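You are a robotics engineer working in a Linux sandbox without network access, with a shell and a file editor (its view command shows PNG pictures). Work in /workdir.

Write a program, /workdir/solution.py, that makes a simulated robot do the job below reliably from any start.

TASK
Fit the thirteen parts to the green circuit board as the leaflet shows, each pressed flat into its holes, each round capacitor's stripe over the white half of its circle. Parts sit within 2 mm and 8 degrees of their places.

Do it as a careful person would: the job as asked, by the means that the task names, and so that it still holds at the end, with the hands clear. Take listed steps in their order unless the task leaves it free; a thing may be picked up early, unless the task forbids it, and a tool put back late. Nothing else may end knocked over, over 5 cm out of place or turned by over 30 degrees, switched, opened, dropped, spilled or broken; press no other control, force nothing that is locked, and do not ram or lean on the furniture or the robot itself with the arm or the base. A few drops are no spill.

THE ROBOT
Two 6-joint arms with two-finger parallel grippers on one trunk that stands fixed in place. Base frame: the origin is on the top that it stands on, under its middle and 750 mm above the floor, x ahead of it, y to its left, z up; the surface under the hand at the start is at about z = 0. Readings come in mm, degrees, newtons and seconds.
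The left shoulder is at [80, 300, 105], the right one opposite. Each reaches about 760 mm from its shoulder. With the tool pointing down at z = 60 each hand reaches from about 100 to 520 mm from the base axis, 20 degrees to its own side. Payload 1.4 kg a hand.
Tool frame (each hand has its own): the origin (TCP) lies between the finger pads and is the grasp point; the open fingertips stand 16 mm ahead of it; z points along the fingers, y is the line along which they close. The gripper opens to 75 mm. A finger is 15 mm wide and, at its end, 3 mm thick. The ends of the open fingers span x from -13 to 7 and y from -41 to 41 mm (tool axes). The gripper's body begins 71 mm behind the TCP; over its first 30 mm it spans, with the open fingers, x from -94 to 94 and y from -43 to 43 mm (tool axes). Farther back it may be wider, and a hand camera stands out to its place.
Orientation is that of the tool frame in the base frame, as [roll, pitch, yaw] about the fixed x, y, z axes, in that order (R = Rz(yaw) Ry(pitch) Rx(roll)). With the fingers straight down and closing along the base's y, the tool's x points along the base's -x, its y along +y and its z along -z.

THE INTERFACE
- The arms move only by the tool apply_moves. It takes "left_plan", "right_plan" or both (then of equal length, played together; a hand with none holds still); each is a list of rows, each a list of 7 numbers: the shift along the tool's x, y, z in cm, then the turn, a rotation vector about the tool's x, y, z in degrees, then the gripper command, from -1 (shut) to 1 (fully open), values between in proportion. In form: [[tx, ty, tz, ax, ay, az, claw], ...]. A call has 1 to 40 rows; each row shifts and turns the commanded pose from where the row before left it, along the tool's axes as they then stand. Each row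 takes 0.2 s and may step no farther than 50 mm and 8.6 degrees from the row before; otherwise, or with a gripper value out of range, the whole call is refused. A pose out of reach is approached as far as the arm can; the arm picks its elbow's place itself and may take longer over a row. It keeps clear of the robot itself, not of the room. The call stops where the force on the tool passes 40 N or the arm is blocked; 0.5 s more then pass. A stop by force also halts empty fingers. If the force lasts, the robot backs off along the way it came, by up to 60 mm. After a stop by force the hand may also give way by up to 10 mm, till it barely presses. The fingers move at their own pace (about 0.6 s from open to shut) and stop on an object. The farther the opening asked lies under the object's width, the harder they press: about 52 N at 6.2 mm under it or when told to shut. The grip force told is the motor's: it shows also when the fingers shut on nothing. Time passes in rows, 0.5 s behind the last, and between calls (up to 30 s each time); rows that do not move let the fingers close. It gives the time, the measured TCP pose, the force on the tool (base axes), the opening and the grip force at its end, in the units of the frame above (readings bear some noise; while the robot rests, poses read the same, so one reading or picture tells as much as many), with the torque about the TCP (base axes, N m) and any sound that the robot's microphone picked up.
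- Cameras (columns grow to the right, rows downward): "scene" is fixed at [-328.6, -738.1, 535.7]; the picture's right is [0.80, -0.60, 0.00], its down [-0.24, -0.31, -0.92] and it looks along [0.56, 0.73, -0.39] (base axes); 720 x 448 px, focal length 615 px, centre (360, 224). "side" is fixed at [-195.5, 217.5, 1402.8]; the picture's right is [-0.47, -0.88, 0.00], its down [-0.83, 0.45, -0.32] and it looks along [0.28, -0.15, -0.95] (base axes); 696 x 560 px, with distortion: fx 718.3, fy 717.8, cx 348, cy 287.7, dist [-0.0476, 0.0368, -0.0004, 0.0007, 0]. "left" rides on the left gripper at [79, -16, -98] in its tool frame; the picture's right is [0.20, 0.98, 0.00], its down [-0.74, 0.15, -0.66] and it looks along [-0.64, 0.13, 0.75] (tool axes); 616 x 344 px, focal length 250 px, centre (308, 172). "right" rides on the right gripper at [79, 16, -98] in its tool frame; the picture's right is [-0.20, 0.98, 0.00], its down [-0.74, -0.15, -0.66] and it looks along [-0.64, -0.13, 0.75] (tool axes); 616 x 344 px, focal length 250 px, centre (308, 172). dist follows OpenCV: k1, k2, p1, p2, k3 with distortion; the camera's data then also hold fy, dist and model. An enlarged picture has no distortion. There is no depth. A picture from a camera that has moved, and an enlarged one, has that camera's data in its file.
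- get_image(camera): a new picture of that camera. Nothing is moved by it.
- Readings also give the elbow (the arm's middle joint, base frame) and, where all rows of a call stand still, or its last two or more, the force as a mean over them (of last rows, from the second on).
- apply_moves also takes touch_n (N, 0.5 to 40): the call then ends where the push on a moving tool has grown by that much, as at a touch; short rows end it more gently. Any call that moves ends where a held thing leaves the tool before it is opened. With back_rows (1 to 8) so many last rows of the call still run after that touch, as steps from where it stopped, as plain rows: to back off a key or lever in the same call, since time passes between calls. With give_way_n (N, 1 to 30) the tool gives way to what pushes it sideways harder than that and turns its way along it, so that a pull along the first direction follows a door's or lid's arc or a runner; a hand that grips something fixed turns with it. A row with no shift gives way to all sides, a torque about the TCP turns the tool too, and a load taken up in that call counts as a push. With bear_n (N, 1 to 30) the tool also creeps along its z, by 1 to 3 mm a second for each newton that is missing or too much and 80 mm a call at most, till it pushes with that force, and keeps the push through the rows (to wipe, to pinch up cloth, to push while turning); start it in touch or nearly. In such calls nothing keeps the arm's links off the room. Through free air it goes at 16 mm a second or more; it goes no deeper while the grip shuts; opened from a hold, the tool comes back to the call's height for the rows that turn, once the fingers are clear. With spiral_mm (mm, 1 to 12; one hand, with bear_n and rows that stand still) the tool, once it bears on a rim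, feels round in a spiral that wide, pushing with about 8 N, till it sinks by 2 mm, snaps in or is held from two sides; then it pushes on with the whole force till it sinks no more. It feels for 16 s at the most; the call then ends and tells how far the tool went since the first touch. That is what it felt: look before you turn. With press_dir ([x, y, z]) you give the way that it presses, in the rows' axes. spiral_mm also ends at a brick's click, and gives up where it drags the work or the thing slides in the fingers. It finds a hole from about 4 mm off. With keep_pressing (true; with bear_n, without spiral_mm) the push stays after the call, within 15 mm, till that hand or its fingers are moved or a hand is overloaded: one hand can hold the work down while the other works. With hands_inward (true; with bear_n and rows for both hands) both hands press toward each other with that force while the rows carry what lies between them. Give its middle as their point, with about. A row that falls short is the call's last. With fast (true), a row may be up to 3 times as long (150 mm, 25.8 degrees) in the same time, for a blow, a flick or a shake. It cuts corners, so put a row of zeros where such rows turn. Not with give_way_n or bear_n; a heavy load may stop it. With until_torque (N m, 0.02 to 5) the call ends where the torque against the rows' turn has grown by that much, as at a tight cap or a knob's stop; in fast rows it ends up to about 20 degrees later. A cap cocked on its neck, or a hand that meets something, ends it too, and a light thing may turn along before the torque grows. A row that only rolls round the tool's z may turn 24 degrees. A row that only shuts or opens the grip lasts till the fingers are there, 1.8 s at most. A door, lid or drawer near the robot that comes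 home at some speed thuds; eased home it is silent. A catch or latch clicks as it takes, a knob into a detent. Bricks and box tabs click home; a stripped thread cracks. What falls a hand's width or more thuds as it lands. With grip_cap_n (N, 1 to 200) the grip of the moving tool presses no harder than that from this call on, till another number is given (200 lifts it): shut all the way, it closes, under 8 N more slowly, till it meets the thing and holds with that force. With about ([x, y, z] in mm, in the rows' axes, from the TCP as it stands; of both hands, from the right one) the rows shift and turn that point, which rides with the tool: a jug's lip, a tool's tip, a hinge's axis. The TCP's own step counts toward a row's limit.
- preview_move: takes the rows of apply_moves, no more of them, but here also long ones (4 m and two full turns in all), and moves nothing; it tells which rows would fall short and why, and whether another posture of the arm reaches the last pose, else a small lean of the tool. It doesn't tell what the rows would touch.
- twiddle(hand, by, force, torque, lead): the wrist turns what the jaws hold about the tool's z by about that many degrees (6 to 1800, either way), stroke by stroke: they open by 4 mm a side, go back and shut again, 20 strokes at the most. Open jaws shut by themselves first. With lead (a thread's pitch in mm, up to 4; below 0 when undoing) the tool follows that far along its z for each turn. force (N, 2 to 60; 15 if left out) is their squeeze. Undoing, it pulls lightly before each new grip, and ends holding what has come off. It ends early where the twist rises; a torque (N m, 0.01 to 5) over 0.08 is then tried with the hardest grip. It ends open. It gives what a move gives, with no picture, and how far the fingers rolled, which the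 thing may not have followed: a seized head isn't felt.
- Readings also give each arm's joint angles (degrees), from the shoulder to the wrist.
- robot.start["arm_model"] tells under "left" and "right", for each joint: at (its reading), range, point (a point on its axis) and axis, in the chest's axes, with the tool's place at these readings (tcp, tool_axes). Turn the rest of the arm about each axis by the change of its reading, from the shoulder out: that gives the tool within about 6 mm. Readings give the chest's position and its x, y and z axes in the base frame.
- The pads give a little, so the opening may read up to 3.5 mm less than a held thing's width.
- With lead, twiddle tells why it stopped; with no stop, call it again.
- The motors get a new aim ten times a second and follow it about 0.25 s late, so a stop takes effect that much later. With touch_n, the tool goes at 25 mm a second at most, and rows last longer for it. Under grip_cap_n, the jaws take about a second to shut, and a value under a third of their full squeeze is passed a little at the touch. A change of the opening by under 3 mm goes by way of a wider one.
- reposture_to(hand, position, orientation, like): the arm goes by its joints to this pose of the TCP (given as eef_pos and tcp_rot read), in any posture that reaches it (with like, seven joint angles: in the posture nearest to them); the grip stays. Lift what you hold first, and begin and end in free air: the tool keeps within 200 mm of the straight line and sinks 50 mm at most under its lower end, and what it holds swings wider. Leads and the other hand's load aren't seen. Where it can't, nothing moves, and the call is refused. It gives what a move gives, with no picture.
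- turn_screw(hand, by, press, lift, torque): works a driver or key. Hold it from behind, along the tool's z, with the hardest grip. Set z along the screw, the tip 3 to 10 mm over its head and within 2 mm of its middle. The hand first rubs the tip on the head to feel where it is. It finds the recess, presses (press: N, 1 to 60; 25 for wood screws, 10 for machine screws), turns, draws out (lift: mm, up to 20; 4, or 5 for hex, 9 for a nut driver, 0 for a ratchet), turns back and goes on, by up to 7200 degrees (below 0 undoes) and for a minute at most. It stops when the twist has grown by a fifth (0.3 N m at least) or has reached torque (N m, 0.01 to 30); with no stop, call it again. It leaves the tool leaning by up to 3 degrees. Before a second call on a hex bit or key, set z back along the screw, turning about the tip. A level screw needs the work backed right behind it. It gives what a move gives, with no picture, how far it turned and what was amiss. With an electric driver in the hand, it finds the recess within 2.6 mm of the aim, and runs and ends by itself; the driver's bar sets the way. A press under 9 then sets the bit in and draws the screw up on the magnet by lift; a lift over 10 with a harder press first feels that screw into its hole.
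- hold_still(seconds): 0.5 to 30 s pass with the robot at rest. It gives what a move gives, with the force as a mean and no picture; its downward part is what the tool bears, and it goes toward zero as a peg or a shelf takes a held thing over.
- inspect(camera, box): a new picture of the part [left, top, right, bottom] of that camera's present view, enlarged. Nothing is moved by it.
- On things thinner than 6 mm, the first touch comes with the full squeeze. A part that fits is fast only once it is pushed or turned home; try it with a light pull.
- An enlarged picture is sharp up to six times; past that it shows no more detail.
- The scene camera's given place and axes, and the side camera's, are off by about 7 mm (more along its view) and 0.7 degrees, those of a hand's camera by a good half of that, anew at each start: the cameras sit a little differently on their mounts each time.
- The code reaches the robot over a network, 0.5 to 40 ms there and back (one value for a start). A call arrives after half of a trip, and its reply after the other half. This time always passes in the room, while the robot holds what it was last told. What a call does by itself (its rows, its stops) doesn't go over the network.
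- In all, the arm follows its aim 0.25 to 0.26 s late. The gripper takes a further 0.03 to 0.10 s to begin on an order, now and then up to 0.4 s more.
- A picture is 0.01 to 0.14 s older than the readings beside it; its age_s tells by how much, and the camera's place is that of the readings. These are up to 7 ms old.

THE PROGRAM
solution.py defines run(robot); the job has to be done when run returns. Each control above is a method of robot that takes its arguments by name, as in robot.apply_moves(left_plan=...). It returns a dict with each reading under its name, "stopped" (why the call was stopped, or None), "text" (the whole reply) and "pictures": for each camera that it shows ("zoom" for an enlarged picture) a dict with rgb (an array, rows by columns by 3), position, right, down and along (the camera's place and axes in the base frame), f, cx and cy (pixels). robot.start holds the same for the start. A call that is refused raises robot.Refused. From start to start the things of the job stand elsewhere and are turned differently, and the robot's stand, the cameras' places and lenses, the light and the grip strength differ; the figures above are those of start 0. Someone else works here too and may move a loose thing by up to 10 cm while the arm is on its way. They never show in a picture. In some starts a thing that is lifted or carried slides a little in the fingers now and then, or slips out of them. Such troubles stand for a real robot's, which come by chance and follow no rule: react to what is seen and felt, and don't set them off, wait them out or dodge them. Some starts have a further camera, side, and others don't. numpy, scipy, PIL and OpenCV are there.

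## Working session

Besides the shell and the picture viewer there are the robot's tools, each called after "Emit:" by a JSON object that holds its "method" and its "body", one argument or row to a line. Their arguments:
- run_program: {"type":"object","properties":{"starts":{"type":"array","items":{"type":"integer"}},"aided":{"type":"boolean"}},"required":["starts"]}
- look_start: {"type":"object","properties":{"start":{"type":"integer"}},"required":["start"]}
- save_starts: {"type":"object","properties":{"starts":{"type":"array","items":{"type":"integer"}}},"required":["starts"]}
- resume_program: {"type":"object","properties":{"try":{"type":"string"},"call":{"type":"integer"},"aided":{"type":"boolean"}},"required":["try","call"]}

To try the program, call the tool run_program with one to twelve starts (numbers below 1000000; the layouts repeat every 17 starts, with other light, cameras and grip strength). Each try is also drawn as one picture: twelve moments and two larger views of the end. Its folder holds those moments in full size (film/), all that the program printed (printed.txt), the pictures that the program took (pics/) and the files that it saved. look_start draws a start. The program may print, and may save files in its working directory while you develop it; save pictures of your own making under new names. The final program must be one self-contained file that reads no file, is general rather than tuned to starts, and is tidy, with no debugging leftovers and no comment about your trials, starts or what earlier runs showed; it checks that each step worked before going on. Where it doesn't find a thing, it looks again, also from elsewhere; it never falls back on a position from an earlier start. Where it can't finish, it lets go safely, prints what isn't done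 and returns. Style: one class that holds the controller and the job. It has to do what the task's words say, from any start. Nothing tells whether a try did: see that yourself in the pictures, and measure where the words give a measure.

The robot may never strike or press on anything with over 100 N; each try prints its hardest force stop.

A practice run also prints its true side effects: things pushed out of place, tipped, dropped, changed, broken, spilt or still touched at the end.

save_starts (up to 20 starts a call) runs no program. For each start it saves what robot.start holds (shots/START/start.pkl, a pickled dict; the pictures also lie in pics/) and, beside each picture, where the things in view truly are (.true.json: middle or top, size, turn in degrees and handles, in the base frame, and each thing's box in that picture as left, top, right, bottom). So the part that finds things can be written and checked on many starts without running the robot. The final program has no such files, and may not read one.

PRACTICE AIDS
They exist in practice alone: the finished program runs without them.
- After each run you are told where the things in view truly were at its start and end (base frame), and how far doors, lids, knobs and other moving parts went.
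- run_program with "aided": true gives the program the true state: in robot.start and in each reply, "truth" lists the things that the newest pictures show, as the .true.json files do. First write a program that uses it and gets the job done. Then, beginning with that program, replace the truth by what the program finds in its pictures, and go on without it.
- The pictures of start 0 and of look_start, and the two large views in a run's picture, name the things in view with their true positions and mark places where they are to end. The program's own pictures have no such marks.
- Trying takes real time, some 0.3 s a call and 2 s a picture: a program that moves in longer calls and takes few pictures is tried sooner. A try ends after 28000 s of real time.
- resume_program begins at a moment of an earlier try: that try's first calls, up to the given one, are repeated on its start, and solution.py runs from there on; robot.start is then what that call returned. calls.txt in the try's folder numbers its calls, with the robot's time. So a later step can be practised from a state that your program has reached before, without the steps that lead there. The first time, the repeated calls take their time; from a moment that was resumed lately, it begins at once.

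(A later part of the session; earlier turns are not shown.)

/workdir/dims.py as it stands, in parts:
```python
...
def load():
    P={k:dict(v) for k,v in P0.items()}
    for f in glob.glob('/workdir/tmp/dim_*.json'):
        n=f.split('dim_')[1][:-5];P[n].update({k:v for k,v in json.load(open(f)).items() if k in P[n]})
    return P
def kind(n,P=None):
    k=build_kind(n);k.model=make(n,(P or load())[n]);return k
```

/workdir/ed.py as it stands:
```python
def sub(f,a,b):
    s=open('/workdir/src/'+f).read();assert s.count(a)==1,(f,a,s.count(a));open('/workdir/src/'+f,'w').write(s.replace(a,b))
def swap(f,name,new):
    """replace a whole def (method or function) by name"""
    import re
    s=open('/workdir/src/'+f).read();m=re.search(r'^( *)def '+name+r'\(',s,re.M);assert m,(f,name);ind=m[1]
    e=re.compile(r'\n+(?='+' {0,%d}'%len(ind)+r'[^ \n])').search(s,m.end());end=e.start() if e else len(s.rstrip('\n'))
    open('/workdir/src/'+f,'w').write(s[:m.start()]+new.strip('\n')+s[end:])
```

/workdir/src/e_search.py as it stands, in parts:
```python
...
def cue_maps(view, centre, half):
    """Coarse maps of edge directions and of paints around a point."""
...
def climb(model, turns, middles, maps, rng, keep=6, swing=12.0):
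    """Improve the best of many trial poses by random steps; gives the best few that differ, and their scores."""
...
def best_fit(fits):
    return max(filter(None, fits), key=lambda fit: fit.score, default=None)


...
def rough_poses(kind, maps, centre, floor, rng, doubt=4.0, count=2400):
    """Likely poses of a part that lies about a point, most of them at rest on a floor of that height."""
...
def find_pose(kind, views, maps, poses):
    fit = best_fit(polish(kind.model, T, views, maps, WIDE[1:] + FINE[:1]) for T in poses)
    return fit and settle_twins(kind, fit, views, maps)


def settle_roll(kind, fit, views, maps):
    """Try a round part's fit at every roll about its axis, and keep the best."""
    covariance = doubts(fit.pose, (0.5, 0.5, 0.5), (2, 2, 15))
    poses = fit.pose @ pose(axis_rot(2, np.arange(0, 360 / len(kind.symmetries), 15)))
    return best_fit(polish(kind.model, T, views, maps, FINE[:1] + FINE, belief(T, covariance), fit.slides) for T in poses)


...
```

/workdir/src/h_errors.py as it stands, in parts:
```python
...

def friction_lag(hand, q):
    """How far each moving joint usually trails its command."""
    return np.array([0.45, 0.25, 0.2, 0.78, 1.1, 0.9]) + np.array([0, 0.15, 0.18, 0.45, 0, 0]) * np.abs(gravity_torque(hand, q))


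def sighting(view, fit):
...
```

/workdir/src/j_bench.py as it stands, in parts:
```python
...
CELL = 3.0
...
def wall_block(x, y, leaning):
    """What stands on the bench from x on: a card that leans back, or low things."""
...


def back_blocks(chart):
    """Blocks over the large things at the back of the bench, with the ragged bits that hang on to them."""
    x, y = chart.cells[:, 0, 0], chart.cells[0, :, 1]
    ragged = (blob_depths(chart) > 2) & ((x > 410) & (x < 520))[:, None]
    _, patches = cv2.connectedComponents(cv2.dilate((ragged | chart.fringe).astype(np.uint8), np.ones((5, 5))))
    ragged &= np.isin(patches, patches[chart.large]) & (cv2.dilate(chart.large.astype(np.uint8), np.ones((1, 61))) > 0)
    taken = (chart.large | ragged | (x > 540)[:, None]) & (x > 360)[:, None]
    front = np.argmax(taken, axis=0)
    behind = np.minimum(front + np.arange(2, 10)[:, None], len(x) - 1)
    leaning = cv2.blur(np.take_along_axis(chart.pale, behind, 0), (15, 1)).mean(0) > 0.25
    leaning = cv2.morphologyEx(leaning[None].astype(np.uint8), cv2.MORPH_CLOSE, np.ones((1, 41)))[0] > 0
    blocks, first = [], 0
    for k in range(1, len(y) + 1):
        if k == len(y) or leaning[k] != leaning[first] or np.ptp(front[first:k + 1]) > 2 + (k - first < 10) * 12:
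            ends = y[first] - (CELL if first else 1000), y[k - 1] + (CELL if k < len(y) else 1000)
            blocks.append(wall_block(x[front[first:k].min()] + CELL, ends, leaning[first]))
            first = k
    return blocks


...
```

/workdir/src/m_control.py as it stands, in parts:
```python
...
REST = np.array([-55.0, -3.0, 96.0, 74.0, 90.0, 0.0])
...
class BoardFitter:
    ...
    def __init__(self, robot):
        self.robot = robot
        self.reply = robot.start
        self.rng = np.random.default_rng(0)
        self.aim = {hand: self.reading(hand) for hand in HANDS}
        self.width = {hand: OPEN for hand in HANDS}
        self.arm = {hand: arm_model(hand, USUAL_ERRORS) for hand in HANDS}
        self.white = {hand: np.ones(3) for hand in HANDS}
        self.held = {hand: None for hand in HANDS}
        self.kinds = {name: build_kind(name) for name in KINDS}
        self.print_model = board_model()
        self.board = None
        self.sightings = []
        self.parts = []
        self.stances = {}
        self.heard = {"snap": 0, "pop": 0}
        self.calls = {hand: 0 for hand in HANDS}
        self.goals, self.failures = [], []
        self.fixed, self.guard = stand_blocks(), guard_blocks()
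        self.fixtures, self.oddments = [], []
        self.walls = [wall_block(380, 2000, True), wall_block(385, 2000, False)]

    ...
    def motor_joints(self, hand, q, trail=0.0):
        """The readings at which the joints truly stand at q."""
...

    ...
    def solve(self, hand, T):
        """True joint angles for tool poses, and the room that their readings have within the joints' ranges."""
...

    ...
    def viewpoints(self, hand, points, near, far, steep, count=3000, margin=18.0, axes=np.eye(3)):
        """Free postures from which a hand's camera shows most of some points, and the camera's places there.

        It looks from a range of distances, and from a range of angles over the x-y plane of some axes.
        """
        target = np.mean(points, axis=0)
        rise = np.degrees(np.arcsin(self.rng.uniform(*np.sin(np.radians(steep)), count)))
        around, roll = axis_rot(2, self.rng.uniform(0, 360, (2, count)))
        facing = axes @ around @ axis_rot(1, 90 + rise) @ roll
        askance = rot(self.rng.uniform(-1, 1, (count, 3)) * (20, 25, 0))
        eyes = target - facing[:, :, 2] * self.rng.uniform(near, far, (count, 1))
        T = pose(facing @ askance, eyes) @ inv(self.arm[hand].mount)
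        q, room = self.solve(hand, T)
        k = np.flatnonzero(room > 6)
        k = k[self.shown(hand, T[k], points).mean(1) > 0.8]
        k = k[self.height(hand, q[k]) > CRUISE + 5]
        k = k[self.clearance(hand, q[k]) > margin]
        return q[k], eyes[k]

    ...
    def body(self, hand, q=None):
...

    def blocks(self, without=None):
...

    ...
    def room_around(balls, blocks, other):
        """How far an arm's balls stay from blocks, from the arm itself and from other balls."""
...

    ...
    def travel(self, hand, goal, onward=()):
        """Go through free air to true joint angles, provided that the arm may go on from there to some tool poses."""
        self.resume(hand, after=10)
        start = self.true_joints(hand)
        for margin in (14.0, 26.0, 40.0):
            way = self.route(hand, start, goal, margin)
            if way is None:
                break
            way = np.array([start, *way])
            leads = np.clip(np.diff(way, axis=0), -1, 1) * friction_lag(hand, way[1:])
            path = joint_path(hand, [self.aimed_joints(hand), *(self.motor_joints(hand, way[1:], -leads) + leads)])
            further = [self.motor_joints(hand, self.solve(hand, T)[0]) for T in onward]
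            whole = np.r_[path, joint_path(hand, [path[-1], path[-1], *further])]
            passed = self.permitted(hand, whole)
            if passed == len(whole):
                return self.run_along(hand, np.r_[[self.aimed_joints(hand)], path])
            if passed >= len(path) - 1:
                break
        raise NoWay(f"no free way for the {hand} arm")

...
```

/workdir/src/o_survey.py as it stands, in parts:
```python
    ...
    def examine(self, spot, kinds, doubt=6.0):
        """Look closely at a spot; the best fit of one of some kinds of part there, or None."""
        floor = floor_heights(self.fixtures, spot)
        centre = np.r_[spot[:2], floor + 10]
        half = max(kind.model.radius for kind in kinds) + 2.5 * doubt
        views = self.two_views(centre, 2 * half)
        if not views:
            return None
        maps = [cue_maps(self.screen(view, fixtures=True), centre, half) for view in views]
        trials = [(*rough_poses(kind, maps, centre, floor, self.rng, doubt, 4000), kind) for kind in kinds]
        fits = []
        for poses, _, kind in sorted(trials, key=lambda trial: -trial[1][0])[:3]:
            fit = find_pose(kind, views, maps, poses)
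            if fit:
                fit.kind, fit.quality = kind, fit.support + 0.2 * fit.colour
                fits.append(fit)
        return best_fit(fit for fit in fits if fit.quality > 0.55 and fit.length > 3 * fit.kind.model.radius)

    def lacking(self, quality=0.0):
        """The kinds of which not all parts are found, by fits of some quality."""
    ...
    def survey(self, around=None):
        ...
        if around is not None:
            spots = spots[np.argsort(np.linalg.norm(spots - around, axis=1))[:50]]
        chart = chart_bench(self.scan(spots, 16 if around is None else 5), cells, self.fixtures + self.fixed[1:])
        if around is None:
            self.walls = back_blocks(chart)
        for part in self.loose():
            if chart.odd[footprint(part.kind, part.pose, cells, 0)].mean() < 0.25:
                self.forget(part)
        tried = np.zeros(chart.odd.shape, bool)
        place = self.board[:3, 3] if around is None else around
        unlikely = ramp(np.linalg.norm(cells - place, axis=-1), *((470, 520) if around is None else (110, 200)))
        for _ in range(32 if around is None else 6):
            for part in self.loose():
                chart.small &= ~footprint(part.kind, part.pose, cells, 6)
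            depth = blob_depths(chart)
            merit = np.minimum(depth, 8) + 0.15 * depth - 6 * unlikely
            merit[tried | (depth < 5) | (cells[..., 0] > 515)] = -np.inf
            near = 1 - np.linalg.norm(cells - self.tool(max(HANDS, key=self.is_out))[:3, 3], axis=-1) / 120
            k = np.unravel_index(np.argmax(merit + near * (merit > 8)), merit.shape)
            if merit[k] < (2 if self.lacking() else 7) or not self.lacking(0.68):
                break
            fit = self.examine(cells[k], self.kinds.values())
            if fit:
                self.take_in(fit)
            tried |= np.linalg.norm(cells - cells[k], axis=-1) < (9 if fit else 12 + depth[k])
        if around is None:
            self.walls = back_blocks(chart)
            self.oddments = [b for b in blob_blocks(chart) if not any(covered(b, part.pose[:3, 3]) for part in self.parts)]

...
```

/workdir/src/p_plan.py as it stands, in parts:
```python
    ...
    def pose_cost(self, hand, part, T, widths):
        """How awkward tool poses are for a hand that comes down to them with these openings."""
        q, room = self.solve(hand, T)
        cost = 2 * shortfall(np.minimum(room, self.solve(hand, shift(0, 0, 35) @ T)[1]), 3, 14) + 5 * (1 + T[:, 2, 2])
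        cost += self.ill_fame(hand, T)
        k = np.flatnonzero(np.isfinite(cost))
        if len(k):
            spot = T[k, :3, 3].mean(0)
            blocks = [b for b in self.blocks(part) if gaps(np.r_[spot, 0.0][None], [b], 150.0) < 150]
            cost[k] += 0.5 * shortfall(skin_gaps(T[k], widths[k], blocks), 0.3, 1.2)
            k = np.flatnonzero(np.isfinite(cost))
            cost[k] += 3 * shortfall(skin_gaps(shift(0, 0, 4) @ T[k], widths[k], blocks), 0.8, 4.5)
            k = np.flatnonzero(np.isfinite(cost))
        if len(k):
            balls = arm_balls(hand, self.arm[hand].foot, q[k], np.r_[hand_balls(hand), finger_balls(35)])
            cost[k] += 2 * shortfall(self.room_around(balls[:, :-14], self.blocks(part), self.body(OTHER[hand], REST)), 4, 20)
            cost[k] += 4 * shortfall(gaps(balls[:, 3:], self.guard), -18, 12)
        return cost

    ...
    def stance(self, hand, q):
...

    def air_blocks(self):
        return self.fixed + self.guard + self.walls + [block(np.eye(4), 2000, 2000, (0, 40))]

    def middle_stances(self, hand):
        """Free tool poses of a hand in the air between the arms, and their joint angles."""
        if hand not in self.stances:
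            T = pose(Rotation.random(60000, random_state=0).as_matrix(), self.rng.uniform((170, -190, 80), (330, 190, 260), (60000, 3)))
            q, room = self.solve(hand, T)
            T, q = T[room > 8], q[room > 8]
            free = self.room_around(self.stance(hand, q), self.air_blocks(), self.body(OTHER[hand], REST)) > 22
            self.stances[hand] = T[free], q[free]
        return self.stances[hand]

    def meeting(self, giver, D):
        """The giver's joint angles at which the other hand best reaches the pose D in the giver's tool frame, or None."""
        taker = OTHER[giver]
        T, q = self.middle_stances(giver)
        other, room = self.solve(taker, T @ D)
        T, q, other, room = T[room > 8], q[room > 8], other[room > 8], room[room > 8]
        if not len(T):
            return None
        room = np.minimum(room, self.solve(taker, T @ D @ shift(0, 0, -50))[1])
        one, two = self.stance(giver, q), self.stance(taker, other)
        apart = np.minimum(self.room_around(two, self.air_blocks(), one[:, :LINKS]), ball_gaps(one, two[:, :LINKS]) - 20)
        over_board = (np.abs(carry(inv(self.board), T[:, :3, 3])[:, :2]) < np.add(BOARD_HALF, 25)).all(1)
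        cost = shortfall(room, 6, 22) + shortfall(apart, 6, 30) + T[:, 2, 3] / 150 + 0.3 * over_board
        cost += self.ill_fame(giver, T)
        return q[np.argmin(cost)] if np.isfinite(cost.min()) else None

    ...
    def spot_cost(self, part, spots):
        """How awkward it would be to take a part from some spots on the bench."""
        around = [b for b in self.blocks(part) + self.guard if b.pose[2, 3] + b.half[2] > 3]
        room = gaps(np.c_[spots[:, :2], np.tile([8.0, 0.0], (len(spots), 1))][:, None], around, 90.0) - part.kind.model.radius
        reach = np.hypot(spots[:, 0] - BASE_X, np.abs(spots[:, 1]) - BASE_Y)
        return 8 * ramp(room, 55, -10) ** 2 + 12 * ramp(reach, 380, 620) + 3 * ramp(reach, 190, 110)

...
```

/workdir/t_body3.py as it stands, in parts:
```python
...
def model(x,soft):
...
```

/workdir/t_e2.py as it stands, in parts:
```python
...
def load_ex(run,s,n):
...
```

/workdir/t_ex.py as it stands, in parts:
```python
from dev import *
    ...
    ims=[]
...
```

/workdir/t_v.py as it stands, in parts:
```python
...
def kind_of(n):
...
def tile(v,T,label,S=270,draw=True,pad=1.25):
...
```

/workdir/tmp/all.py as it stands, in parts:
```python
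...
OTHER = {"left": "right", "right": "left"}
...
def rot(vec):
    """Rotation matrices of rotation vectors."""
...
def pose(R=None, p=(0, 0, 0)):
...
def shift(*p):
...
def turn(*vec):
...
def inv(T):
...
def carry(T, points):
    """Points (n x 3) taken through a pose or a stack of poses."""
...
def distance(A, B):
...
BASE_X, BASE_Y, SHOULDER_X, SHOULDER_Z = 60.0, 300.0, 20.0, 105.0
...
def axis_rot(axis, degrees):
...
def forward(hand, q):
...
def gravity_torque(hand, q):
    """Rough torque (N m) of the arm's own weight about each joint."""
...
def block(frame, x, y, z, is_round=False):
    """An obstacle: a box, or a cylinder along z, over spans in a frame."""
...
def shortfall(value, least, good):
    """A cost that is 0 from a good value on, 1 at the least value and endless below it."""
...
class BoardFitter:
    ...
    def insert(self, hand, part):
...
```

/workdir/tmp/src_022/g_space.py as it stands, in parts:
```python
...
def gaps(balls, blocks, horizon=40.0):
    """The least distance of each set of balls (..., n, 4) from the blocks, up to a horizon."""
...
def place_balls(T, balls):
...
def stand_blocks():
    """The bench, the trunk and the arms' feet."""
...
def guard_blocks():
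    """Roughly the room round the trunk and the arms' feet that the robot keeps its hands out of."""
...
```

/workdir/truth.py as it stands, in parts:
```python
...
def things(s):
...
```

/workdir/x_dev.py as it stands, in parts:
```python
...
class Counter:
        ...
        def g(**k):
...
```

```bash
cd /workdir && cat t_g4.py; cat ed.py; cat t_ck.py; cat dev.py; cat truth.py; ls runs | tail -30
```

```text
from dev import *
free,hit=pickle.load(open('tmp/body2.pkl','rb'))
q1,q0=hit[:,3:9],hit[:,9:15];d=distance(forward('left',q1),forward('left',q0));qb=q1+(q0-q1)*(2.6/d)[:,None]
q=np.r_[qb,free[:,3:9]];nb=len(qb);T=forward('left',q)
rng=np.random.default_rng(int(sys.argv[1]))
# hand spheres: sym pairs then singles
pairs=np.array([(4,40,10,1),(-10,38,7,2),(-31,42,-21,6),(-1,44,-31,9),(-55,43,-58,18),(-85,54,-60,8),(1,57,-60,5),(-26,51,-62,10)],float)
single=np.array([(88,-18,-110,10),(45,-11,-115,5),(-75,0,-87,24),(-44,0,-128,27),(-44,0,-185,30)],float)
hs=np.r_[pairs,single];NP=len(pairs)
bs=np.array([[84,218,46,84,382,46,24],[36,212,46,36,388,46,24],[60,206,46,60,394,46,24],[60,300,70,60,300,100,45],[14,10,33,-40,20,40,42],[5,0,85,-30,0,120,32],[-7,0,116,-93,0,352,23],
 [26,0,3,26,0,-8,44],[0,0,35,-30,0,218,50]],float)
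fr=np.array([0]*7+[1,2]);F1=pose(axis_rot(2,-q[:,0]),np.tile([60,300,105.],(len(q),1)));F2=F1@shift(20,0,0)@pose(axis_rot(1,q[:,1]))
TT=np.stack([T,inv(F1)@T,inv(F2)@T],1).astype(np.float32)
def full(hs):return np.r_[hs,hs[:NP]*(1,-1,1,1)]
def ev(hs,bs,k,tau):
    H=full(hs).astype(np.float32);bs=bs.astype(np.float32);A=TT[k];c=np.einsum('nfij,kj->nkfi',A[...,:3,:3],H[:,:3])+A[:,None,:,:3,3];sy=np.ones(c.shape[:-1],np.float32);sy[...,0]=np.sign(c[:,:,0,1]);c[...,1]*=sy
    c=c[:,:,fr];ab=bs[:,3:6]-bs[:,:3];l=c-bs[:,:3];t=np.clip((l*ab).sum(-1)/(ab**2).sum(1),0,1);o=l-t[...,None]*ab;n=np.linalg.norm(o,axis=-1)+1e-6;g=n-H[:,3,None]-bs[:,6]
    m=g.min((1,2));w=np.exp(-(g-m[:,None,None])/tau);w/=w.sum((1,2))[:,None,None];return m,w,o/n[...,None],t,sy[:,:,fr],A
M=[0,0];V=[0,0];N=int(sys.argv[2])
for it in range(N):
    k=np.r_[rng.integers(nb,size=250),nb+rng.integers(len(q)-nb,size=80)];tau=max(3*(1-it/N*1.3),.2)
    m,w,u,t,sy,A=ev(hs,bs,k,tau);r=np.where(k<nb,m,np.minimum(m,0));dr=np.clip(r/1.,-1,1)
    W=w*dr[:,None,None];dl=W[...,None]*u;gb=np.c_[-(dl*(1-t)[...,None]).sum((0,1)),-(dl*t[...,None]).sum((0,1)),-W.sum((0,1))];dl[...,1]*=sy
    gh=np.c_[sum(np.einsum('nij,nki->kj',A[:,f,:3,:3],dl[:,:,fr==f].sum(2)) for f in range(3)),-W.sum((0,2))];gh[:NP]+=gh[len(hs):]*(1,-1,1,1);gh=gh[:len(hs)]
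    gb[:3,[0,3]]=gb[:3,[0,3]].sum(1,keepdims=True);gb[:3,[2,5]]=gb[:3,[2,5]].sum();gb[:3,6]=gb[:3,6].sum();gb[:3,1]-=gb[:3,4];gb[:3,4]=-gb[:3,1];gb[2,[0,3]]=0;gb[3,[0,1,3,4]]=0;gb[5:,[1,4]]=0;gh[-3:,1]=0
    for i,(p,gr) in enumerate(((hs,gh),(bs,gb))):
        M[i]=.9*M[i]+.1*gr;V[i]=.99*V[i]+.01*gr**2;p-=.6*(1-it/N*.97)*M[i]/(np.sqrt(V[i]/(1-.99**(it+1)))+.05)
m,w,*_=ev(hs,bs,np.arange(nb),.1)
print('resid',np.percentile(m,[1,5,25,50,75,95,99]));print(np.c_[full(hs),w.sum((0,2))].round());print(np.c_[bs,fr,w.sum((0,1))].round())
print([np.abs(m[w.sum(1).argmax(1)==j]).mean().round(1) for j in range(len(bs))])
pickle.dump((hs,bs,qb,m),open('tmp/gfit%s.pkl'%sys.argv[1],'wb'))
def sub(f,a,b):
    s=open('/workdir/src/'+f).read();assert s.count(a)==1,(f,a,s.count(a));open('/workdir/src/'+f,'w').write(s.replace(a,b))
def swap(f,name,new):
    """replace a whole def (method or function) by name"""
    import re
    s=open('/workdir/src/'+f).read();m=re.search(r'^( *)def '+name+r'\(',s,re.M);assert m,(f,name);ind=m[1]
    e=re.compile(r'\n+(?='+' {0,%d}'%len(ind)+r'[^ \n])').search(s,m.end());end=e.start() if e else len(s.rstrip('\n'))
    open('/workdir/src/'+f,'w').write(s[:m.start()]+new.strip('\n')+s[end:])
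from dev import *
from t_ex import load_view
def restore(f):
    d=pickle.load(open(f,'rb'));c=fake();d.pop('n');d.pop('start_pictures');vars(c).update(d)
    c.parts=[Record(**{**p,'kind':c.kinds[p['kind']]}) for p in d['parts']];c.held={h:None if i is None else c.parts[i] for h,i in d['held'].items()};c.fixed=stand_blocks();c.guard=guard_blocks();c.fixtures=fixture_blocks(c.board);return c
if __name__=='__main__':
  import time
  for s in map(int,sys.argv[2:]):
    fs=sorted(glob.glob(f'runs/{sys.argv[1]}_start{s}/v/ck*.pkl'))
    if len(fs)<2:continue
    c=restore(fs[1]);print('==',s,'board',c.board[:3,3])
    for h in HANDS:put(c,h,REST)
    for p in c.parts:
        p.slot=next(shift(u,v,0) for n,u,v in STEPS if n==p.kind.name);t=time.time();r=c.plan_pick(p,p.pose)
        if not r or r.cost>9:print('  ',p.kind.name,carry(p.pose,[p.kind.centre])[0].round(),'board uv',carry(inv(c.board)@p.pose,[p.kind.centre])[0].round(),p.pose[2,:3],r and (r.hand,round(r.cost,1)))
import glob,pickle,sys,os
_s=''.join(open(_f).read() for _f in sorted(glob.glob('/workdir/src/[a-z]_*.py')));open('/workdir/tmp/all.py','w').write(_s);exec(compile(_s,'/workdir/tmp/all.py','exec'))
np.set_printoptions(precision=2,suppress=True,linewidth=200)
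from mont import mont
LONG=dict(trafo='transformer',small='small capacitor',large='large capacitor',silver='silver heat sink',black='black heat sink',film='film capacitor')
def mkview(p,C,doubt=1.5): return Record(rgb=p['rgb'],f=p['f'],centre=np.array([p['cx'],p['cy']])-.5,camera=C,doubt=doubt,screens=[],tones=None)
def overlay(model,T,view,slide=(0,0),S=340,pad=1.08,draw=True):
    ctr=carry(T,[model.middle])[0]+view.camera[:3,:2]@np.array(slide,float);C=view.camera;al=unit(ctr-C[:3,3]);r=unit(np.cross(al,UP+[.01,0,0]));R=np.stack([r,np.cross(al,r),al],1)
    f=S/2/(model.radius*pad)*np.linalg.norm(ctr-C[:3,3]);v=Record(camera=pose(R,C[:3,3]),f=f,centre=np.array([S/2-.5]*2))
    g=np.stack(np.meshgrid(np.arange(S),np.arange(S)),-1);rays=np.dstack([(g-v.centre)/f,np.ones((S,S))])@R.T
    im=sample(view.rgb,project(view,C[:3,3]+rays*100)[0]);im=(255*(im[:,:,::-1]/255.)**.7).astype(np.uint8).copy()
    if draw:
        p,a,w=seen_edges(model,carry(inv(T),[C[:3,3]])[0]);p=carry(T,p)+C[:3,:2]@np.array(slide,float);ok=unscreened(view,p)
        for u,ww in zip(project(v,p[ok])[0],w[ok]): cv2.circle(im,tuple(np.round(u*16).astype(int).tolist()),11,(0,0,255) if ww>.45 else (255,0,255),-1,cv2.LINE_AA,4)
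    return im

def fake(k=0,board_y=None):
    class R: start=pickle.load(open(f'/workdir/shots/{k}/start.pkl','rb'))
    c=BoardFitter(R);c.reply=dict(c.reply)
    for h in HANDS:put(c,h,REST)
    if board_y is not None:c.board=pose(rot([0,0,-90]),[275,board_y,22])
    return c
def put(c,h,q):
    T=forward(h,c.motor_joints(h,q));c.reply[h+'_eef_pos']=T[:3,3];c.reply[h+'_tcp_rot']=Rotation.from_matrix(T[:3,:3]).as_euler('xyz',degrees=True);c.aim[h]=T
import json,glob,numpy as np
TN={'black mains inlet':'inlet','yellow film capacitor':'film capacitor','blue varistor':'varistor','mains choke':'choke','large black capacitor':'large capacitor','yellow transformer':'transformer','green terminal block':'terminal','copper rod coil':'coil','small green capacitor':'small capacitor','silver heat sink':'silver heat sink','black heat sink':'black heat sink'}
def things(s):
    L=s%17;L={6:23,10:27}.get(L,L);out={}
    for f in glob.glob(f'/workdir/shots/{L}/pics/*.true.json'):
        for t in json.load(open(f))['things']:
            if 'centre' in t:out[(t['name'],tuple(np.round(np.array(t['centre'])/8)))]=t
    return list(out.values())
def parts(s):return [(TN[t['name']],np.array(t['centre']),t.get('tilt')) for t in things(s) if t['name'] in TN]
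if __name__=='__main__':
    for s in range(17):
        p=parts(s);l=[t for t in things(s) if t['name']=='leaflet'];print(s,len(p),[(t['centre'],t['size'],t['yaw'],t.get('tilt')) for t in l])
020_start38
020_start39
020_start40
020_start41
020_start42
020_start43
021_start35
021_start38
021_start41
021_start42
022_start34
022_start35
022_start36
022_start37
022_start38
022_start39
022_start40
022_start41
025_start35
025_start36
025_start37
025_start38
025_start39
025_start40
026_start0
026_start1
026_start2
026_start3
026_start4
026_start5
```

```bash
cd /workdir && cp -r src src_bak_0515 && cat > tmp/e1.py <<'EOF'
import sys;sys.path.insert(0,'/workdir')
from ed import *
swap('g_space.py','guard_blocks','''
def rod_gaps(balls, rods):
    """The least distance of each set of balls from some rods, each given by its two ends and its radius."""
    least = np.inf
    for rod in np.array(rods, float):
        off, along = balls[..., :3] - rod[:3], rod[3:6] - rod[:3]
        off -= np.clip(off @ along / (along @ along), 0, 1)[..., None] * along
        least = np.minimum(least, (np.linalg.norm(off, axis=-1) - balls[..., 3]).min(-1) - rod[6])
    return least


# The left hand, and the feet and the trunk, as the robot's own guard reckons with them.
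GUARD_FINGER = ((8, 40, 11, -1), (-9, 38, 7, 4), (-31, 43, -21, 7), (-2, 43, -27, 10), (-60, 48, -56, 14), (-84, 53, -60, 10),
                (2, 58, -57, 4), (-29, 45, -62, 18))
GUARD_HAND = np.r_[GUARD_FINGER, np.multiply(GUARD_FINGER, (1, -1, 1, 1)),
                   [(86, -20, -111, 13), (30, -3, -113, 9), (-74, 0, -92, 28), (-45, 0, -125, 29), (-41, 0, -185, 31)]]
GUARD_STAND = ((82, 215, 45, 82, 385, 45, 22), (38, 214, 45, 38, 386, 45, 22), (60, 204, 45, 60, 396, 45, 22),
               (60, 300, 65, 60, 300, 92, 49), (15, 10, 33, -48, 30, 38, 40), (-1, 0, 80, -41, 0, 85, 36), (-9, 0, 118, -94, 0, 352, 23))


def guard_gap(q):
    """How far a hand is, at these joint commands, from where the robot's guard stops it."""
    T = forward("left", q)
    turret = pose(axis_rot(2, -q[..., 0]), (BASE_X, BASE_Y, SHOULDER_Z))
    upper = turret @ pose(axis_rot(1, q[..., 1]), (SHOULDER_X, 0, 0))
    balls = place_balls(T, GUARD_HAND)
    balls[..., 1] = np.abs(balls[..., 1])
    return np.minimum.reduce([rod_gaps(balls, GUARD_STAND), rod_gaps(place_balls(inv(turret) @ T, GUARD_HAND), [(16, 0, -6, 16, 0, -7, 54)]),
                              rod_gaps(place_balls(inv(upper) @ T, GUARD_HAND), [(1, 0, 33, -46, 0, 204, 49)])])
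''')
sub('m_control.py','self.fixed, self.guard = stand_blocks(), guard_blocks()\n        self.fixtures, self.oddments = [], []','self.fixed, self.fixtures, self.oddments = stand_blocks(), [], []')
swap('m_control.py','clearance','''
    def guard_room(self, hand, q):
        return guard_gap(self.motor_joints(hand, q))

    def clearance(self, hand, q):
        return np.minimum(self.room_around(self.body(hand, q), self.blocks(), self.body(OTHER[hand])), self.guard_room(hand, q) + 4)
''')
sub('p_plan.py','''        q, room = self.solve(hand, T)
        cost = 2 * shortfall(np.minimum(room, self.solve(hand, shift(0, 0, 35) @ T)[1]), 3, 14) + 5 * (1 + T[:, 2, 2])
''','''        (q, above), room = self.solve(hand, np.stack([T, shift(0, 0, 35) @ T]))
        cost = 2 * shortfall(room.min(0), 3, 14) + 5 * (1 + T[:, 2, 2])
''')
sub('p_plan.py','''            cost[k] += 4 * shortfall(gaps(balls[:, 3:], self.guard), -18, 12)
''','''            cost[k] += 4 * shortfall(self.guard_room(hand, np.stack([q[k], above[k]])).min(0), 1, 16)
''')
sub('p_plan.py','self.fixed + self.guard + self.walls','self.fixed + self.walls')
sub('p_plan.py','''            free = self.room_around(self.stance(hand, q), self.air_blocks(), self.body(OTHER[hand], REST)) > 22
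''','''            free = self.room_around(self.stance(hand, q), self.air_blocks(), self.body(OTHER[hand], REST)) > 22
            free &= guard_gap(q) > 25
''')
sub('p_plan.py','''        over_board = ''','''        apart = np.minimum(apart, guard_gap(other) - 10)
        over_board = ''')
sub('p_plan.py','''        around = [b for b in self.blocks(part) + self.guard if b.pose[2, 3] + b.half[2] > 3]
        room = gaps(np.c_[spots[:, :2], np.tile([8.0, 0.0], (len(spots), 1))][:, None], around, 90.0) - part.kind.model.radius
''','''        around = [b for b in self.blocks(part) if b.pose[2, 3] + b.half[2] > 3]
        balls = np.c_[spots[:, :2], np.tile([8.0, 0.0], (len(spots), 1))][:, None]
        room = np.minimum(gaps(balls, around, 90.0), rod_gaps(np.abs(balls), GUARD_STAND) - 15) - part.kind.model.radius
''')
# friction
swap('h_errors.py','friction_lag','''
def friction_lag(hand, q):
    """How far each moving joint usually trails its command."""
    return np.array([0.45, 0.25, 0.2, 0.78, 0.92, 0.82]) + np.array([0, 0.15, 0.18, 0.45, 0, 0]) * np.abs(gravity_torque(hand, q))
''')
EOF
python3 tmp/e1.py && sed -i 's/c.guard=guard_blocks();//' t_ck.py && cat > t_g5.py <<'EOF'
from dev import *
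free,hit=pickle.load(open('tmp/body2.pkl','rb'))
q1,q0=hit[:,3:9],hit[:,9:15];d=distance(forward('left',q1),forward('left',q0));qb=q1+(q0-q1)*(2.6/d)[:,None]
print(np.percentile(guard_gap(qb),[1,5,25,50,75,95,99]),np.percentile(guard_gap(free[:,3:9]),[.1,1,5,25]))
print(guard_gap(REST))
EOF
export OMP_NUM_THREADS=1; python3 t_g5.py; cat t_sv3.py; cat t_e3.py; cat t_ex.py | head -30
```

```text
[-6.15 -3.84 -1.28  0.3   1.94  5.54 21.67] [-19.47  -8.06  -3.44   1.48]
107.93026949452803
from t_ck import *
import truth
def scan_of(run,s,k=0):
    d=f'runs/{run}_start{s}';c=restore(sorted(glob.glob(d+'/v/ck*.pkl'))[0]);return c,[load_view(x) for x in pickle.load(open(sorted(glob.glob(d+'/v/sc*.pkl'))[k],'rb'))]
def draw(m,blocks,S=1.7,pts=()):
    im=np.dstack([m.odd*(1-m.pale),m.odd*~m.small,m.odd])*255*np.where(m.large,.5,1)[...,None];im=cv2.resize(im[::-1,::-1].astype(np.uint8),None,fx=S,fy=S)
    px=lambda p:(((m.cells[-1,-1,:2]-p[:,:2])/CELL+.5)*S)[:,::-1].round().astype(np.int32)
    for b in blocks:
        cv2.polylines(im,[px(carry(b.pose,np.c_[rectangle(*b.half[:2]),np.full(4,-b.half[2])]))],True,(0,255,0) if b.half[2]>100 else (255,128,0),1)
    for n,p,_ in pts:cv2.circle(im,tuple(px(p[None])[0].tolist()),int(9*S),(0,0,255) if 'silver' in n else (0,160,160),1)
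    return im
if __name__=='__main__':
  ims=[]
  for s in map(int,sys.argv[2:]):
    c,vs=scan_of(sys.argv[1],s)
    cells=bench_cells(c.board);m=chart_bench(vs,cells,c.fixtures+c.fixed[1:]);w=back_blocks(m)
    ims.append(draw(m,w+blob_blocks(m),pts=truth.parts(s)))
  mont(ims,'tmp/a.png',2)
from t_e2 import *
d=load_ex('025',39,201);k=kind_of('black heat sink');floor=d['floor'];centre=np.r_[d['spot'][:2],floor+10];views=d['views'];half=45
maps=[cue_maps(v,centre,half) for v in views]
for seed in range(8):
    rng=np.random.default_rng(seed);t=time.time();p,sc=rough_poses(k,maps,centre,floor,rng,6.,4000);t1=time.time();f=find_pose(k,views,maps,p);print(seed,sc.round(),'%.2f %.2f %.0f'%(f.support,f.colour,f.score),f.pose[2,:3],f.slides.ravel(),'%.2f %.2f'%(t1-t,time.time()-t1))
from dev import *
def load_view(d):
    v=Record(**{k:x for k,x in d.items() if k!='jpg'});v.rgb=cv2.imdecode(d['jpg'],1)[:,:,::-1].copy();v.tones=None;return v
if __name__=='__main__':
    ims=[]
    for f in sorted(glob.glob(sys.argv[1]+'/v/ex*.pkl'))[:8]:
        d=pickle.load(open(f,'rb'))
        for x in d['views']:
            v=load_view(x);im=v.rgb[:,:,::-1].copy();p=project(v,np.r_[d['spot'][:2],d['floor']+10])[0]
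            cv2.circle(im,tuple(p.astype(int).tolist()),4,(0,0,255),1);cv2.putText(im,f[-10:-4]+' '+v.hand+' '+d['kinds'][0]+' '+str(v.white.round(2)),(5,20),0,.6,(0,0,255),2);ims.append(cv2.resize(im,None,fx=.55,fy=.55))
    cv2.imwrite('tmp/a.png',np.vstack([np.hstack(ims[i:i+4]) for i in range(0,len(ims)-3,4)]))
```

```bash
cd /workdir && python3 - <<'EOF'
import truth,numpy as np
for s in range(17):
    th=truth.things(s)
    b=[t for t in th if 'board' in t['name']]
    by=b[0]['centre'][1] if b else np.nan
    print(s,'board y %.0f'%by,[(t['name'][:14],round(t['centre'][0]),round(t['centre'][1]-by),round(t['centre'][2]),[round(x) for x in t['size']]) for t in th if t['name'] not in truth.TN and 'board' not in t['name']][:8] if s in(0,5,9) else '')
EOF
ls shots/5/pics
```

```text
000_left.json
000_left.png
000_left.true.json
000_right.json
000_right.png
000_right.true.json
000_scene.json
000_scene.png
000_scene.true.json
000_side.json
000_side.png
000_side.true.jsonTraceback (most recent call last):
  File "<stdin>", line 6, in <module>
ValueError: cannot convert float NaN to integer
```

View /workdir/shots/5/pics/000_scene.png

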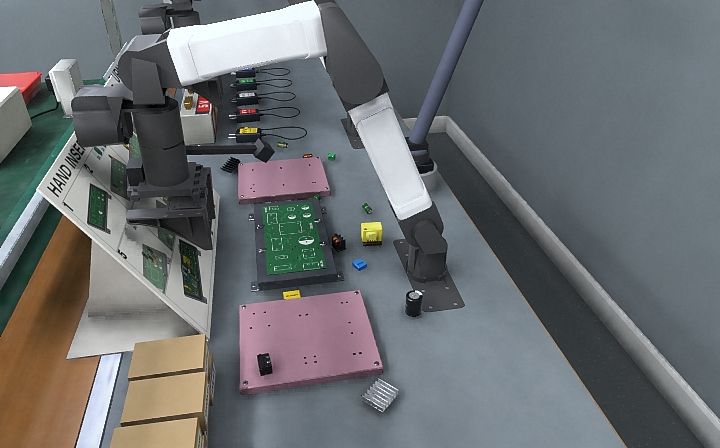

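```bash
cd /workdir && cat > tmp/e2.py <<'EOF'
import sys;sys.path.insert(0,'/workdir')
from ed import *
swap('j_bench.py','wall_block','''
def wall_blocks(x, y, leaning):
    """What stands on the bench from x on: a card that leans back, or low things with such a card behind them."""
    card = block(shift(x + 110 * (not leaning), 0, 0) @ turn(0, 18, 0), (0, 300), y, (0, 300))
    return [card] if leaning else [card, block(shift(x, 0, 0), (0, 300), y, (0, 106))]
''')
sub('j_bench.py','np.ones((1, 61))','np.ones((51, 61))')
sub('j_bench.py','blocks.append(wall_block(x[front[first:k].min()] + CELL, ends, leaning[first]))','blocks += wall_blocks(x[front[first:k].min()] + CELL, ends, leaning[first])')
sub('m_control.py','[wall_block(380, 2000, True), wall_block(385, 2000, False)]','wall_blocks(380, 2000, True) + wall_blocks(385, 2000, False)')
EOF
python3 tmp/e2.py; export OMP_NUM_THREADS=1; python3 t_sv3.py 025 35 36 37 38 39 40
```

```text
(no output)
```

View /workdir/tmp/a.png

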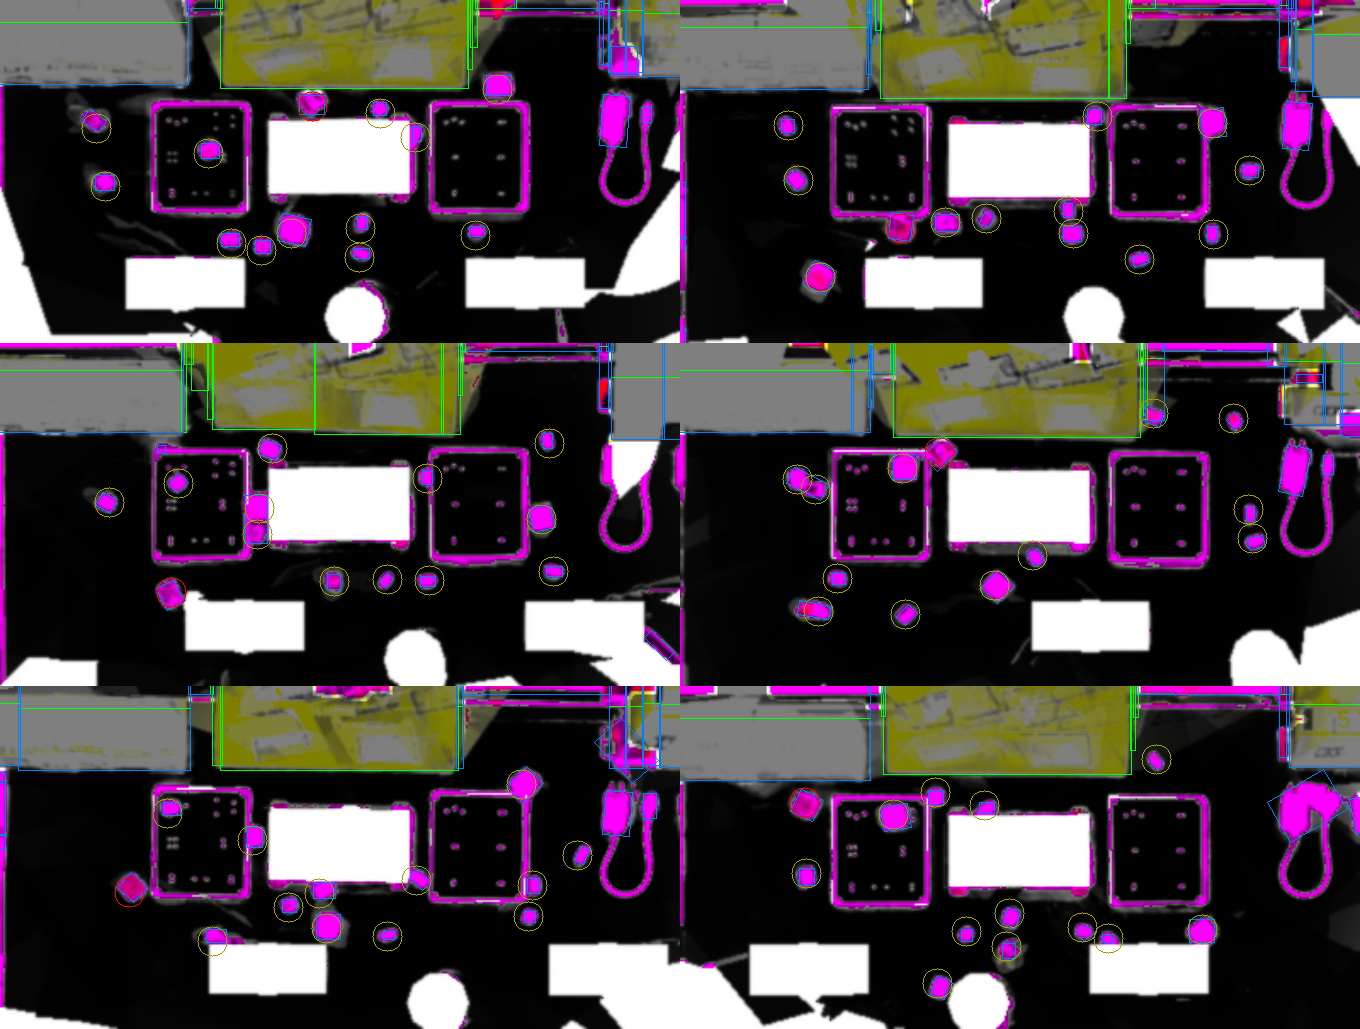

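```bash
cd /workdir && cat t_e2.py; cat t_q.py; grep -h "examine" runs/025_start3[5-9]/log.txt runs/025_start40/log.txt | awk '{ $1="";$2="";$3="";$4=""; print}' | grep -E "nothing|sup 0\.[345]" | head -70
```

```text
from t_id import *
from t_ck import restore
import time
def load_ex(run,s,n):
    d=pickle.load(open(f'runs/{run}_start{s}/v/ex{n:04d}.pkl','rb'));d['views']=[load_view(x) for x in d['views']];return d
def all_fits(d,names=None,doubt=6.,top=3):
    kinds=[kind_of(k) for k in (names or d['kinds'])];floor=d['floor'];centre=np.r_[d['spot'][:2],floor+10];views=d['views'];rng=np.random.default_rng(0)
    half=max(k.model.radius for k in kinds)+2.5*doubt;maps=[cue_maps(v,centre,half) for v in views]
    trials=sorted([(*rough_poses(k,maps,centre,floor,rng,doubt,4000),k) for k in kinds],key=lambda t:-t[1][0])
    return [(k,sc[0],find_pose(k,views,maps,p)) for p,sc,k in trials[:top]]
if __name__=='__main__':
  ims=[]
  for a in sys.argv[2:]:
    s,n=map(int,a.split(':'));d=load_ex(sys.argv[1],s,n);r=all_fits(d)
    print(a,[(k.name,round(sc),f and (round(f.support,2),round(f.colour,2),round(f.score),round(f.length))) for k,sc,f in r])
    k,sc,f=max([x for x in r if x[2]],key=lambda x:x[2].score)
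    for v,sl in zip(d['views'],f.slides):
        im=overlay(k.model,f.pose,v,sl,S=230,pad=1.5,draw=False);cv2.putText(im,a,(3,14),0,.45,(0,255,255),1);ims.append(im)
    ims.append(overlay(k.model,f.pose,v,sl,S=230,pad=1.5))
  mont(ims,'tmp/a.png',6)
import re,glob,numpy as np,truth,collections,sys
R=collections.defaultdict(list)
for f in sorted(sum((glob.glob(f'runs/{r}_start*/log.txt') for r in sys.argv[1:]),[])):
    s=int(f.split('start')[1].split('/')[0]);P=truth.parts(s)
    for l in open(f):
        if 'surveyed' in l:break
        m=re.match(r'\[(\d+) .*examine \[.*?\] ([a-z ]+) \[(.*?)\] up .* sup ([\d.]+) col ([-\d.]+) score (-?\d+)',l)
        if m:
            p=np.array(m[3].split(),float);ok=any(n==m[2] and np.linalg.norm((c-p)[:2])<22 for n,c,_ in P)
            R[m[2]].append((ok,float(m[4]),float(m[5]),float(m[6]),f'{f[5:8]}/{s}:{m[1]}'))
for k,v in R.items():
    a=np.array([x[1:4] for x in v if x[0]]);print(k,len(a),'sup',np.percentile(a[:,0],[0,10,50]).round(2),'col',np.percentile(a[:,1],[0,10,50]).round(2),'score',np.percentile(a[:,2],[0,10,50]).round(),'FALSE',[x[1:] for x in v if not x[0]])
    examine [153. 106. 0.] transformer [156. 111. 17.] up [-0. 0.01 1. ] sup 0.55 col 0.86 score 432 lead 73.5
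    examine [378. 79. 0.] silver heat sink [380. 75. 7.] up [-0. -1. -0.] sup 0.52 col 0.29 score 202 lead 115.3
    examine [369. -41. 0.] terminal [368. -45. 4.] up [-1. 0.01 -0.02] sup 0.55 col 0.88 score 118 lead 7.5
    examine [ 327. -107. 0.] small capacitor [ 325. -108. 5.] up [-0.05 -1. -0.01] sup 0.56 col 0.41 score 97 lead 25.4
    examine [ 243. -302. 0.] nothing 2
    examine [ 264. -302. 0.] nothing 2
    examine [ 330. -452. 0.] nothing 2
    examine [ 363. -455. 0.] film capacitor [ 356. -459. 20.] up [-1. -0.03 0. ] sup 0.39 col 0.94 score 123 lead 8.4
    examine [135. 217. 0.] inlet [137. 218. 8.] up [0.33 0. 0.94] sup 0.57 col 0.84 score 211 lead 5.8
    examine [237. 442. 0.] choke [238. 441. 12.] up [-0. -0. 1.] sup 0.54 col 0.83 score 196 lead 195.0
    examine [ 192. -293. 0.] nothing 2
    examine [ 285. -302. 0.] nothing 2
    examine [ 372. -293. 0.] nothing 2
    examine [210. -86. 0.] nothing 2
    examine [ 192. -140. 0.] nothing 2
    examine [ 333. -302. 0.] nothing 2
    examine [372. 196. 0.] nothing 2
    examine [372. 349. 0.] nothing 2
    examine [ 345. -210. 0.] black heat sink [ 343. -206. 9.] up [0.44 0.9 0.01] sup 0.51 col 0.88 score 336 lead 8.3
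    examine [ 324. -354. 0.] film capacitor [ 332. -350. 21.] up [-0.48 -0.28 0.83] sup 0.37 col 0.97 score 95 lead 13.2
    examine [354. -3. 0.] terminal [357. -4. 5.] up [-1. -0. -0.] sup 0.58 col 0.91 score 126 lead 38.9
    examine [156. 342. 0.] silver heat sink [157. 342. 6.] up [0.01 1. 0. ] sup 0.56 col 0.21 score 234 lead 39.7
    examine [186. 300. 0.] nothing 2
    examine [204. 234. 0.] nothing 2
    examine [ 177. -180. 0.] nothing 2
    examine [183. 453. 0.] nothing 2
    examine [363. -33. 0.] nothing 2
    examine [366. 303. 0.] nothing 2
    examine [ 363. -348. 0.] nothing 2
    examine [ 252. -224. 0.] black heat sink [ 250. -221. 6.] up [-0. 1. -0.02] sup 0.55 col 0.94 score 416 lead 24.8
    examine [318. -23. 0.] terminal [324. -20. 4.] up [-1. -0.03 0.02] sup 0.55 col 0.92 score 106 lead 13.1
    examine [120. 433. 0.] silver heat sink [119. 432. 5.] up [-0. 1. 0.01] sup 0.58 col 0.17 score 233 lead 24.6
    examine [372. 439. 0.] inlet [363. 434. 0.] up [ 0.17 -0.06 -0.98] sup 0.48 col 0.39 score 18 lead 1.3
    examine [186. 301. 0.] nothing 2
    examine [ 336. -338. 0.] nothing 2
    examine [204. 22. 0.] nothing 2
    examine [177. -74. 0.] nothing 2
    examine [177. -95. 0.] nothing 2
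    examine [ 177. -122. 0.] nothing 2
    examine [ 186. -188. 0.] nothing 2
    examine [345. 235. 0.] nothing 2
    examine [ 363. -191. 0.] nothing 2
    examine [366. 454. 0.] nothing 2
    examine [ 357. -341. 0.] nothing 2
    examine [306. -13. 4.] terminal [314. -15. 5.] up [-1. -0.02 -0.06] sup 0.54 col 0.91 score 113 lead 23.6
    examine [ 251. -223. 6.] nothing 2
    examine [ 333. -356. 0.] nothing 2
    examine [ 186. -191. 0.] nothing 2
    examine [ 234. -197. 0.] nothing 2
    examine [ 360. -194. 0.] nothing 2
    examine [129. 465. 0.] black heat sink [128. 467. 6.] up [ 0.01 1. -0. ] sup 0.59 col 0.95 score 460 lead 46.9
    examine [ 87. 810. 0.] nothing 2
    examine [351. -63. 0.] nothing 2
    examine [180. 105. 0.] nothing 2
    examine [171. 123. 0.] nothing 2
    examine [171. 147. 0.] nothing 2
    examine [131. -12. 8.] black heat sink [132. -10. 6.] up [0.02 1. 0.01] sup 0.56 col 0.92 score 427 lead 47.4
    examine [ 387. -153. 0.] nothing 2
    examine [198. 204. 0.] choke [199. 205. 14.] up [0. 0. 1.] sup 0.55 col 0.75 score 216 lead 238.5
    examine [204. 537. 0.] silver heat sink [205. 540. 6.] up [-0. 1. -0.01] sup 0.51 col 0.19 score 178 lead 9.5
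    examine [ 312. -309. 0.] nothing 2
    examine [ 336. -315. 0.] nothing 2
    examine [ 186. -147. 0.] nothing 2
    examine [192. 342. 0.] nothing 2
    examine [210. 279. 0.] nothing 2
    examine [195. 495. 0.] nothing 2
    examine [369. 336. 0.] nothing 2
    examine [375. 492. 0.] nothing 2
    examine [186. 6. 0.] film capacitor [197. 0. 3.] up [0.99 0.13 0.11] sup 0.52 col 0.20 score 32 lead 20.3
    examine [ 354. -156. 0.] nothing 2
```

```bash
cd /workdir && cat > tmp/e3.py <<'EOF'
import sys;sys.path.insert(0,'/workdir')
from ed import *
sub('e_search.py','''def settle_roll(''','''def improve(kind, fit, views, maps, rng, count=1200):
    """Search anew among poses strewn about a middling fit, for as long as that finds better ones."""
    for _ in range(3):
        if fit.support > 0.62 or fit.support < 0.3:
            break
        twins = (fit.pose @ kind.twins)[rng.integers(len(kind.twins), size=count)]
        middles = carry(twins, [kind.model.middle])[:, 0] + 3 * rng.normal(size=(count, 3))
        poses = climb(kind.model, rot(13 * rng.normal(size=(count, 3))) @ twins[:, :3, :3], middles, maps, rng)[0]
        former, fit = fit, best_fit([fit, find_pose(kind, views, maps, poses)])
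        if fit.score < former.score + 5:
            break
    return fit


def settle_roll(''')
sub('o_survey.py','''        fits = []
        for poses, _, kind in sorted(trials, key=lambda trial: -trial[1][0])[:3]:
            fit = find_pose(kind, views, maps, poses)
            if fit:
                fit.kind, fit.quality = kind, fit.support + 0.2 * fit.colour
                fits.append(fit)
        return best_fit(fit for fit in fits if fit.quality > 0.55 and fit.length > 3 * fit.kind.model.radius)
''','''        fits = []
        for poses, _, kind in sorted(trials, key=lambda trial: -trial[1][0])[:3]:
            fit = find_pose(kind, views, maps, poses)
            if fit and fit.score > max([15] + [0.5 * other.score for other in fits]):
                fit = improve(kind, fit, views, maps, self.rng)
                fit.kind, fit.quality = kind, fit.support + 0.2 * fit.colour
                fits.append(fit)
        return best_fit(fit for fit in fits if fit.support > 0.44 and fit.quality > 0.52 and fit.score > 55)
''')
sub('o_survey.py','''        tried = np.zeros(chart.odd.shape, bool)
''','''        tries = np.zeros(chart.odd.shape)
''')
sub('o_survey.py','''            merit = np.minimum(depth, 8) + 0.15 * depth - 6 * unlikely
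            merit[tried | (depth < 5) | (cells[..., 0] > 515)] = -np.inf
''','''            merit = np.minimum(depth, 8) + 0.15 * depth - 6 * unlikely - 3 * tries
            merit[(depth < 5) | (cells[..., 0] > 515)] = -np.inf
''')
sub('o_survey.py','''            tried |= np.linalg.norm(cells - cells[k], axis=-1) < (9 if fit else 12 + depth[k])
''','''            tries += np.linalg.norm(cells - cells[k], axis=-1) < (9 if fit else 12 + depth[k])
''')
EOF
python3 tmp/e3.py; export OMP_NUM_THREADS=1
cat > t_e3.py <<'EOF'
from t_e2 import *
d=load_ex('025',39,201);k=kind_of('black heat sink');floor=d['floor'];centre=np.r_[d['spot'][:2],floor+10];views=d['views'];half=45
maps=[cue_maps(v,centre,half) for v in views]
for seed in range(10):
    rng=np.random.default_rng(seed);t=time.time();p,sc=rough_poses(k,maps,centre,floor,rng,6.,4000);f=find_pose(k,views,maps,p);t1=time.time();g=improve(k,f,views,maps,rng);print(seed,'%.2f %.2f %.0f'%(f.support,f.colour,f.score),'->','%.2f %.2f %.0f'%(g.support,g.colour,g.score),g.pose[2,:3],'%.2f %.2f'%(t1-t,time.time()-t1))
EOF
python3 t_e3.py
```

```text
0 0.42 0.78 217 -> 0.60 0.88 388 [0.44 0.9  0.08] 0.79 0.81
1 0.44 0.79 246 -> 0.45 0.87 263 [0.49 0.87 0.1 ] 0.42 0.78
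2 0.35 0.76 197 -> 0.35 0.76 197 [-0.42  0.9   0.07] 0.43 0.43
3 0.55 0.87 344 -> 0.55 0.87 344 [0.42 0.9  0.1 ] 0.43 0.41
4 0.56 0.90 364 -> 0.60 0.88 389 [0.44 0.9  0.08] 0.41 0.79
5 0.44 0.79 245 -> 0.51 0.90 325 [0.46 0.88 0.09] 0.42 1.19
6 0.50 0.89 313 -> 0.50 0.89 313 [0.46 0.88 0.1 ] 0.43 0.40
7 0.60 0.88 388 -> 0.60 0.88 388 [0.44 0.9  0.08] 0.42 0.43
8 0.44 0.78 242 -> 0.60 0.88 389 [0.44 0.9  0.08] 0.43 0.86
9 0.31 0.88 181 -> 0.31 0.86 185 [-0.56 -0.82 -0.08] 0.43 0.41
```

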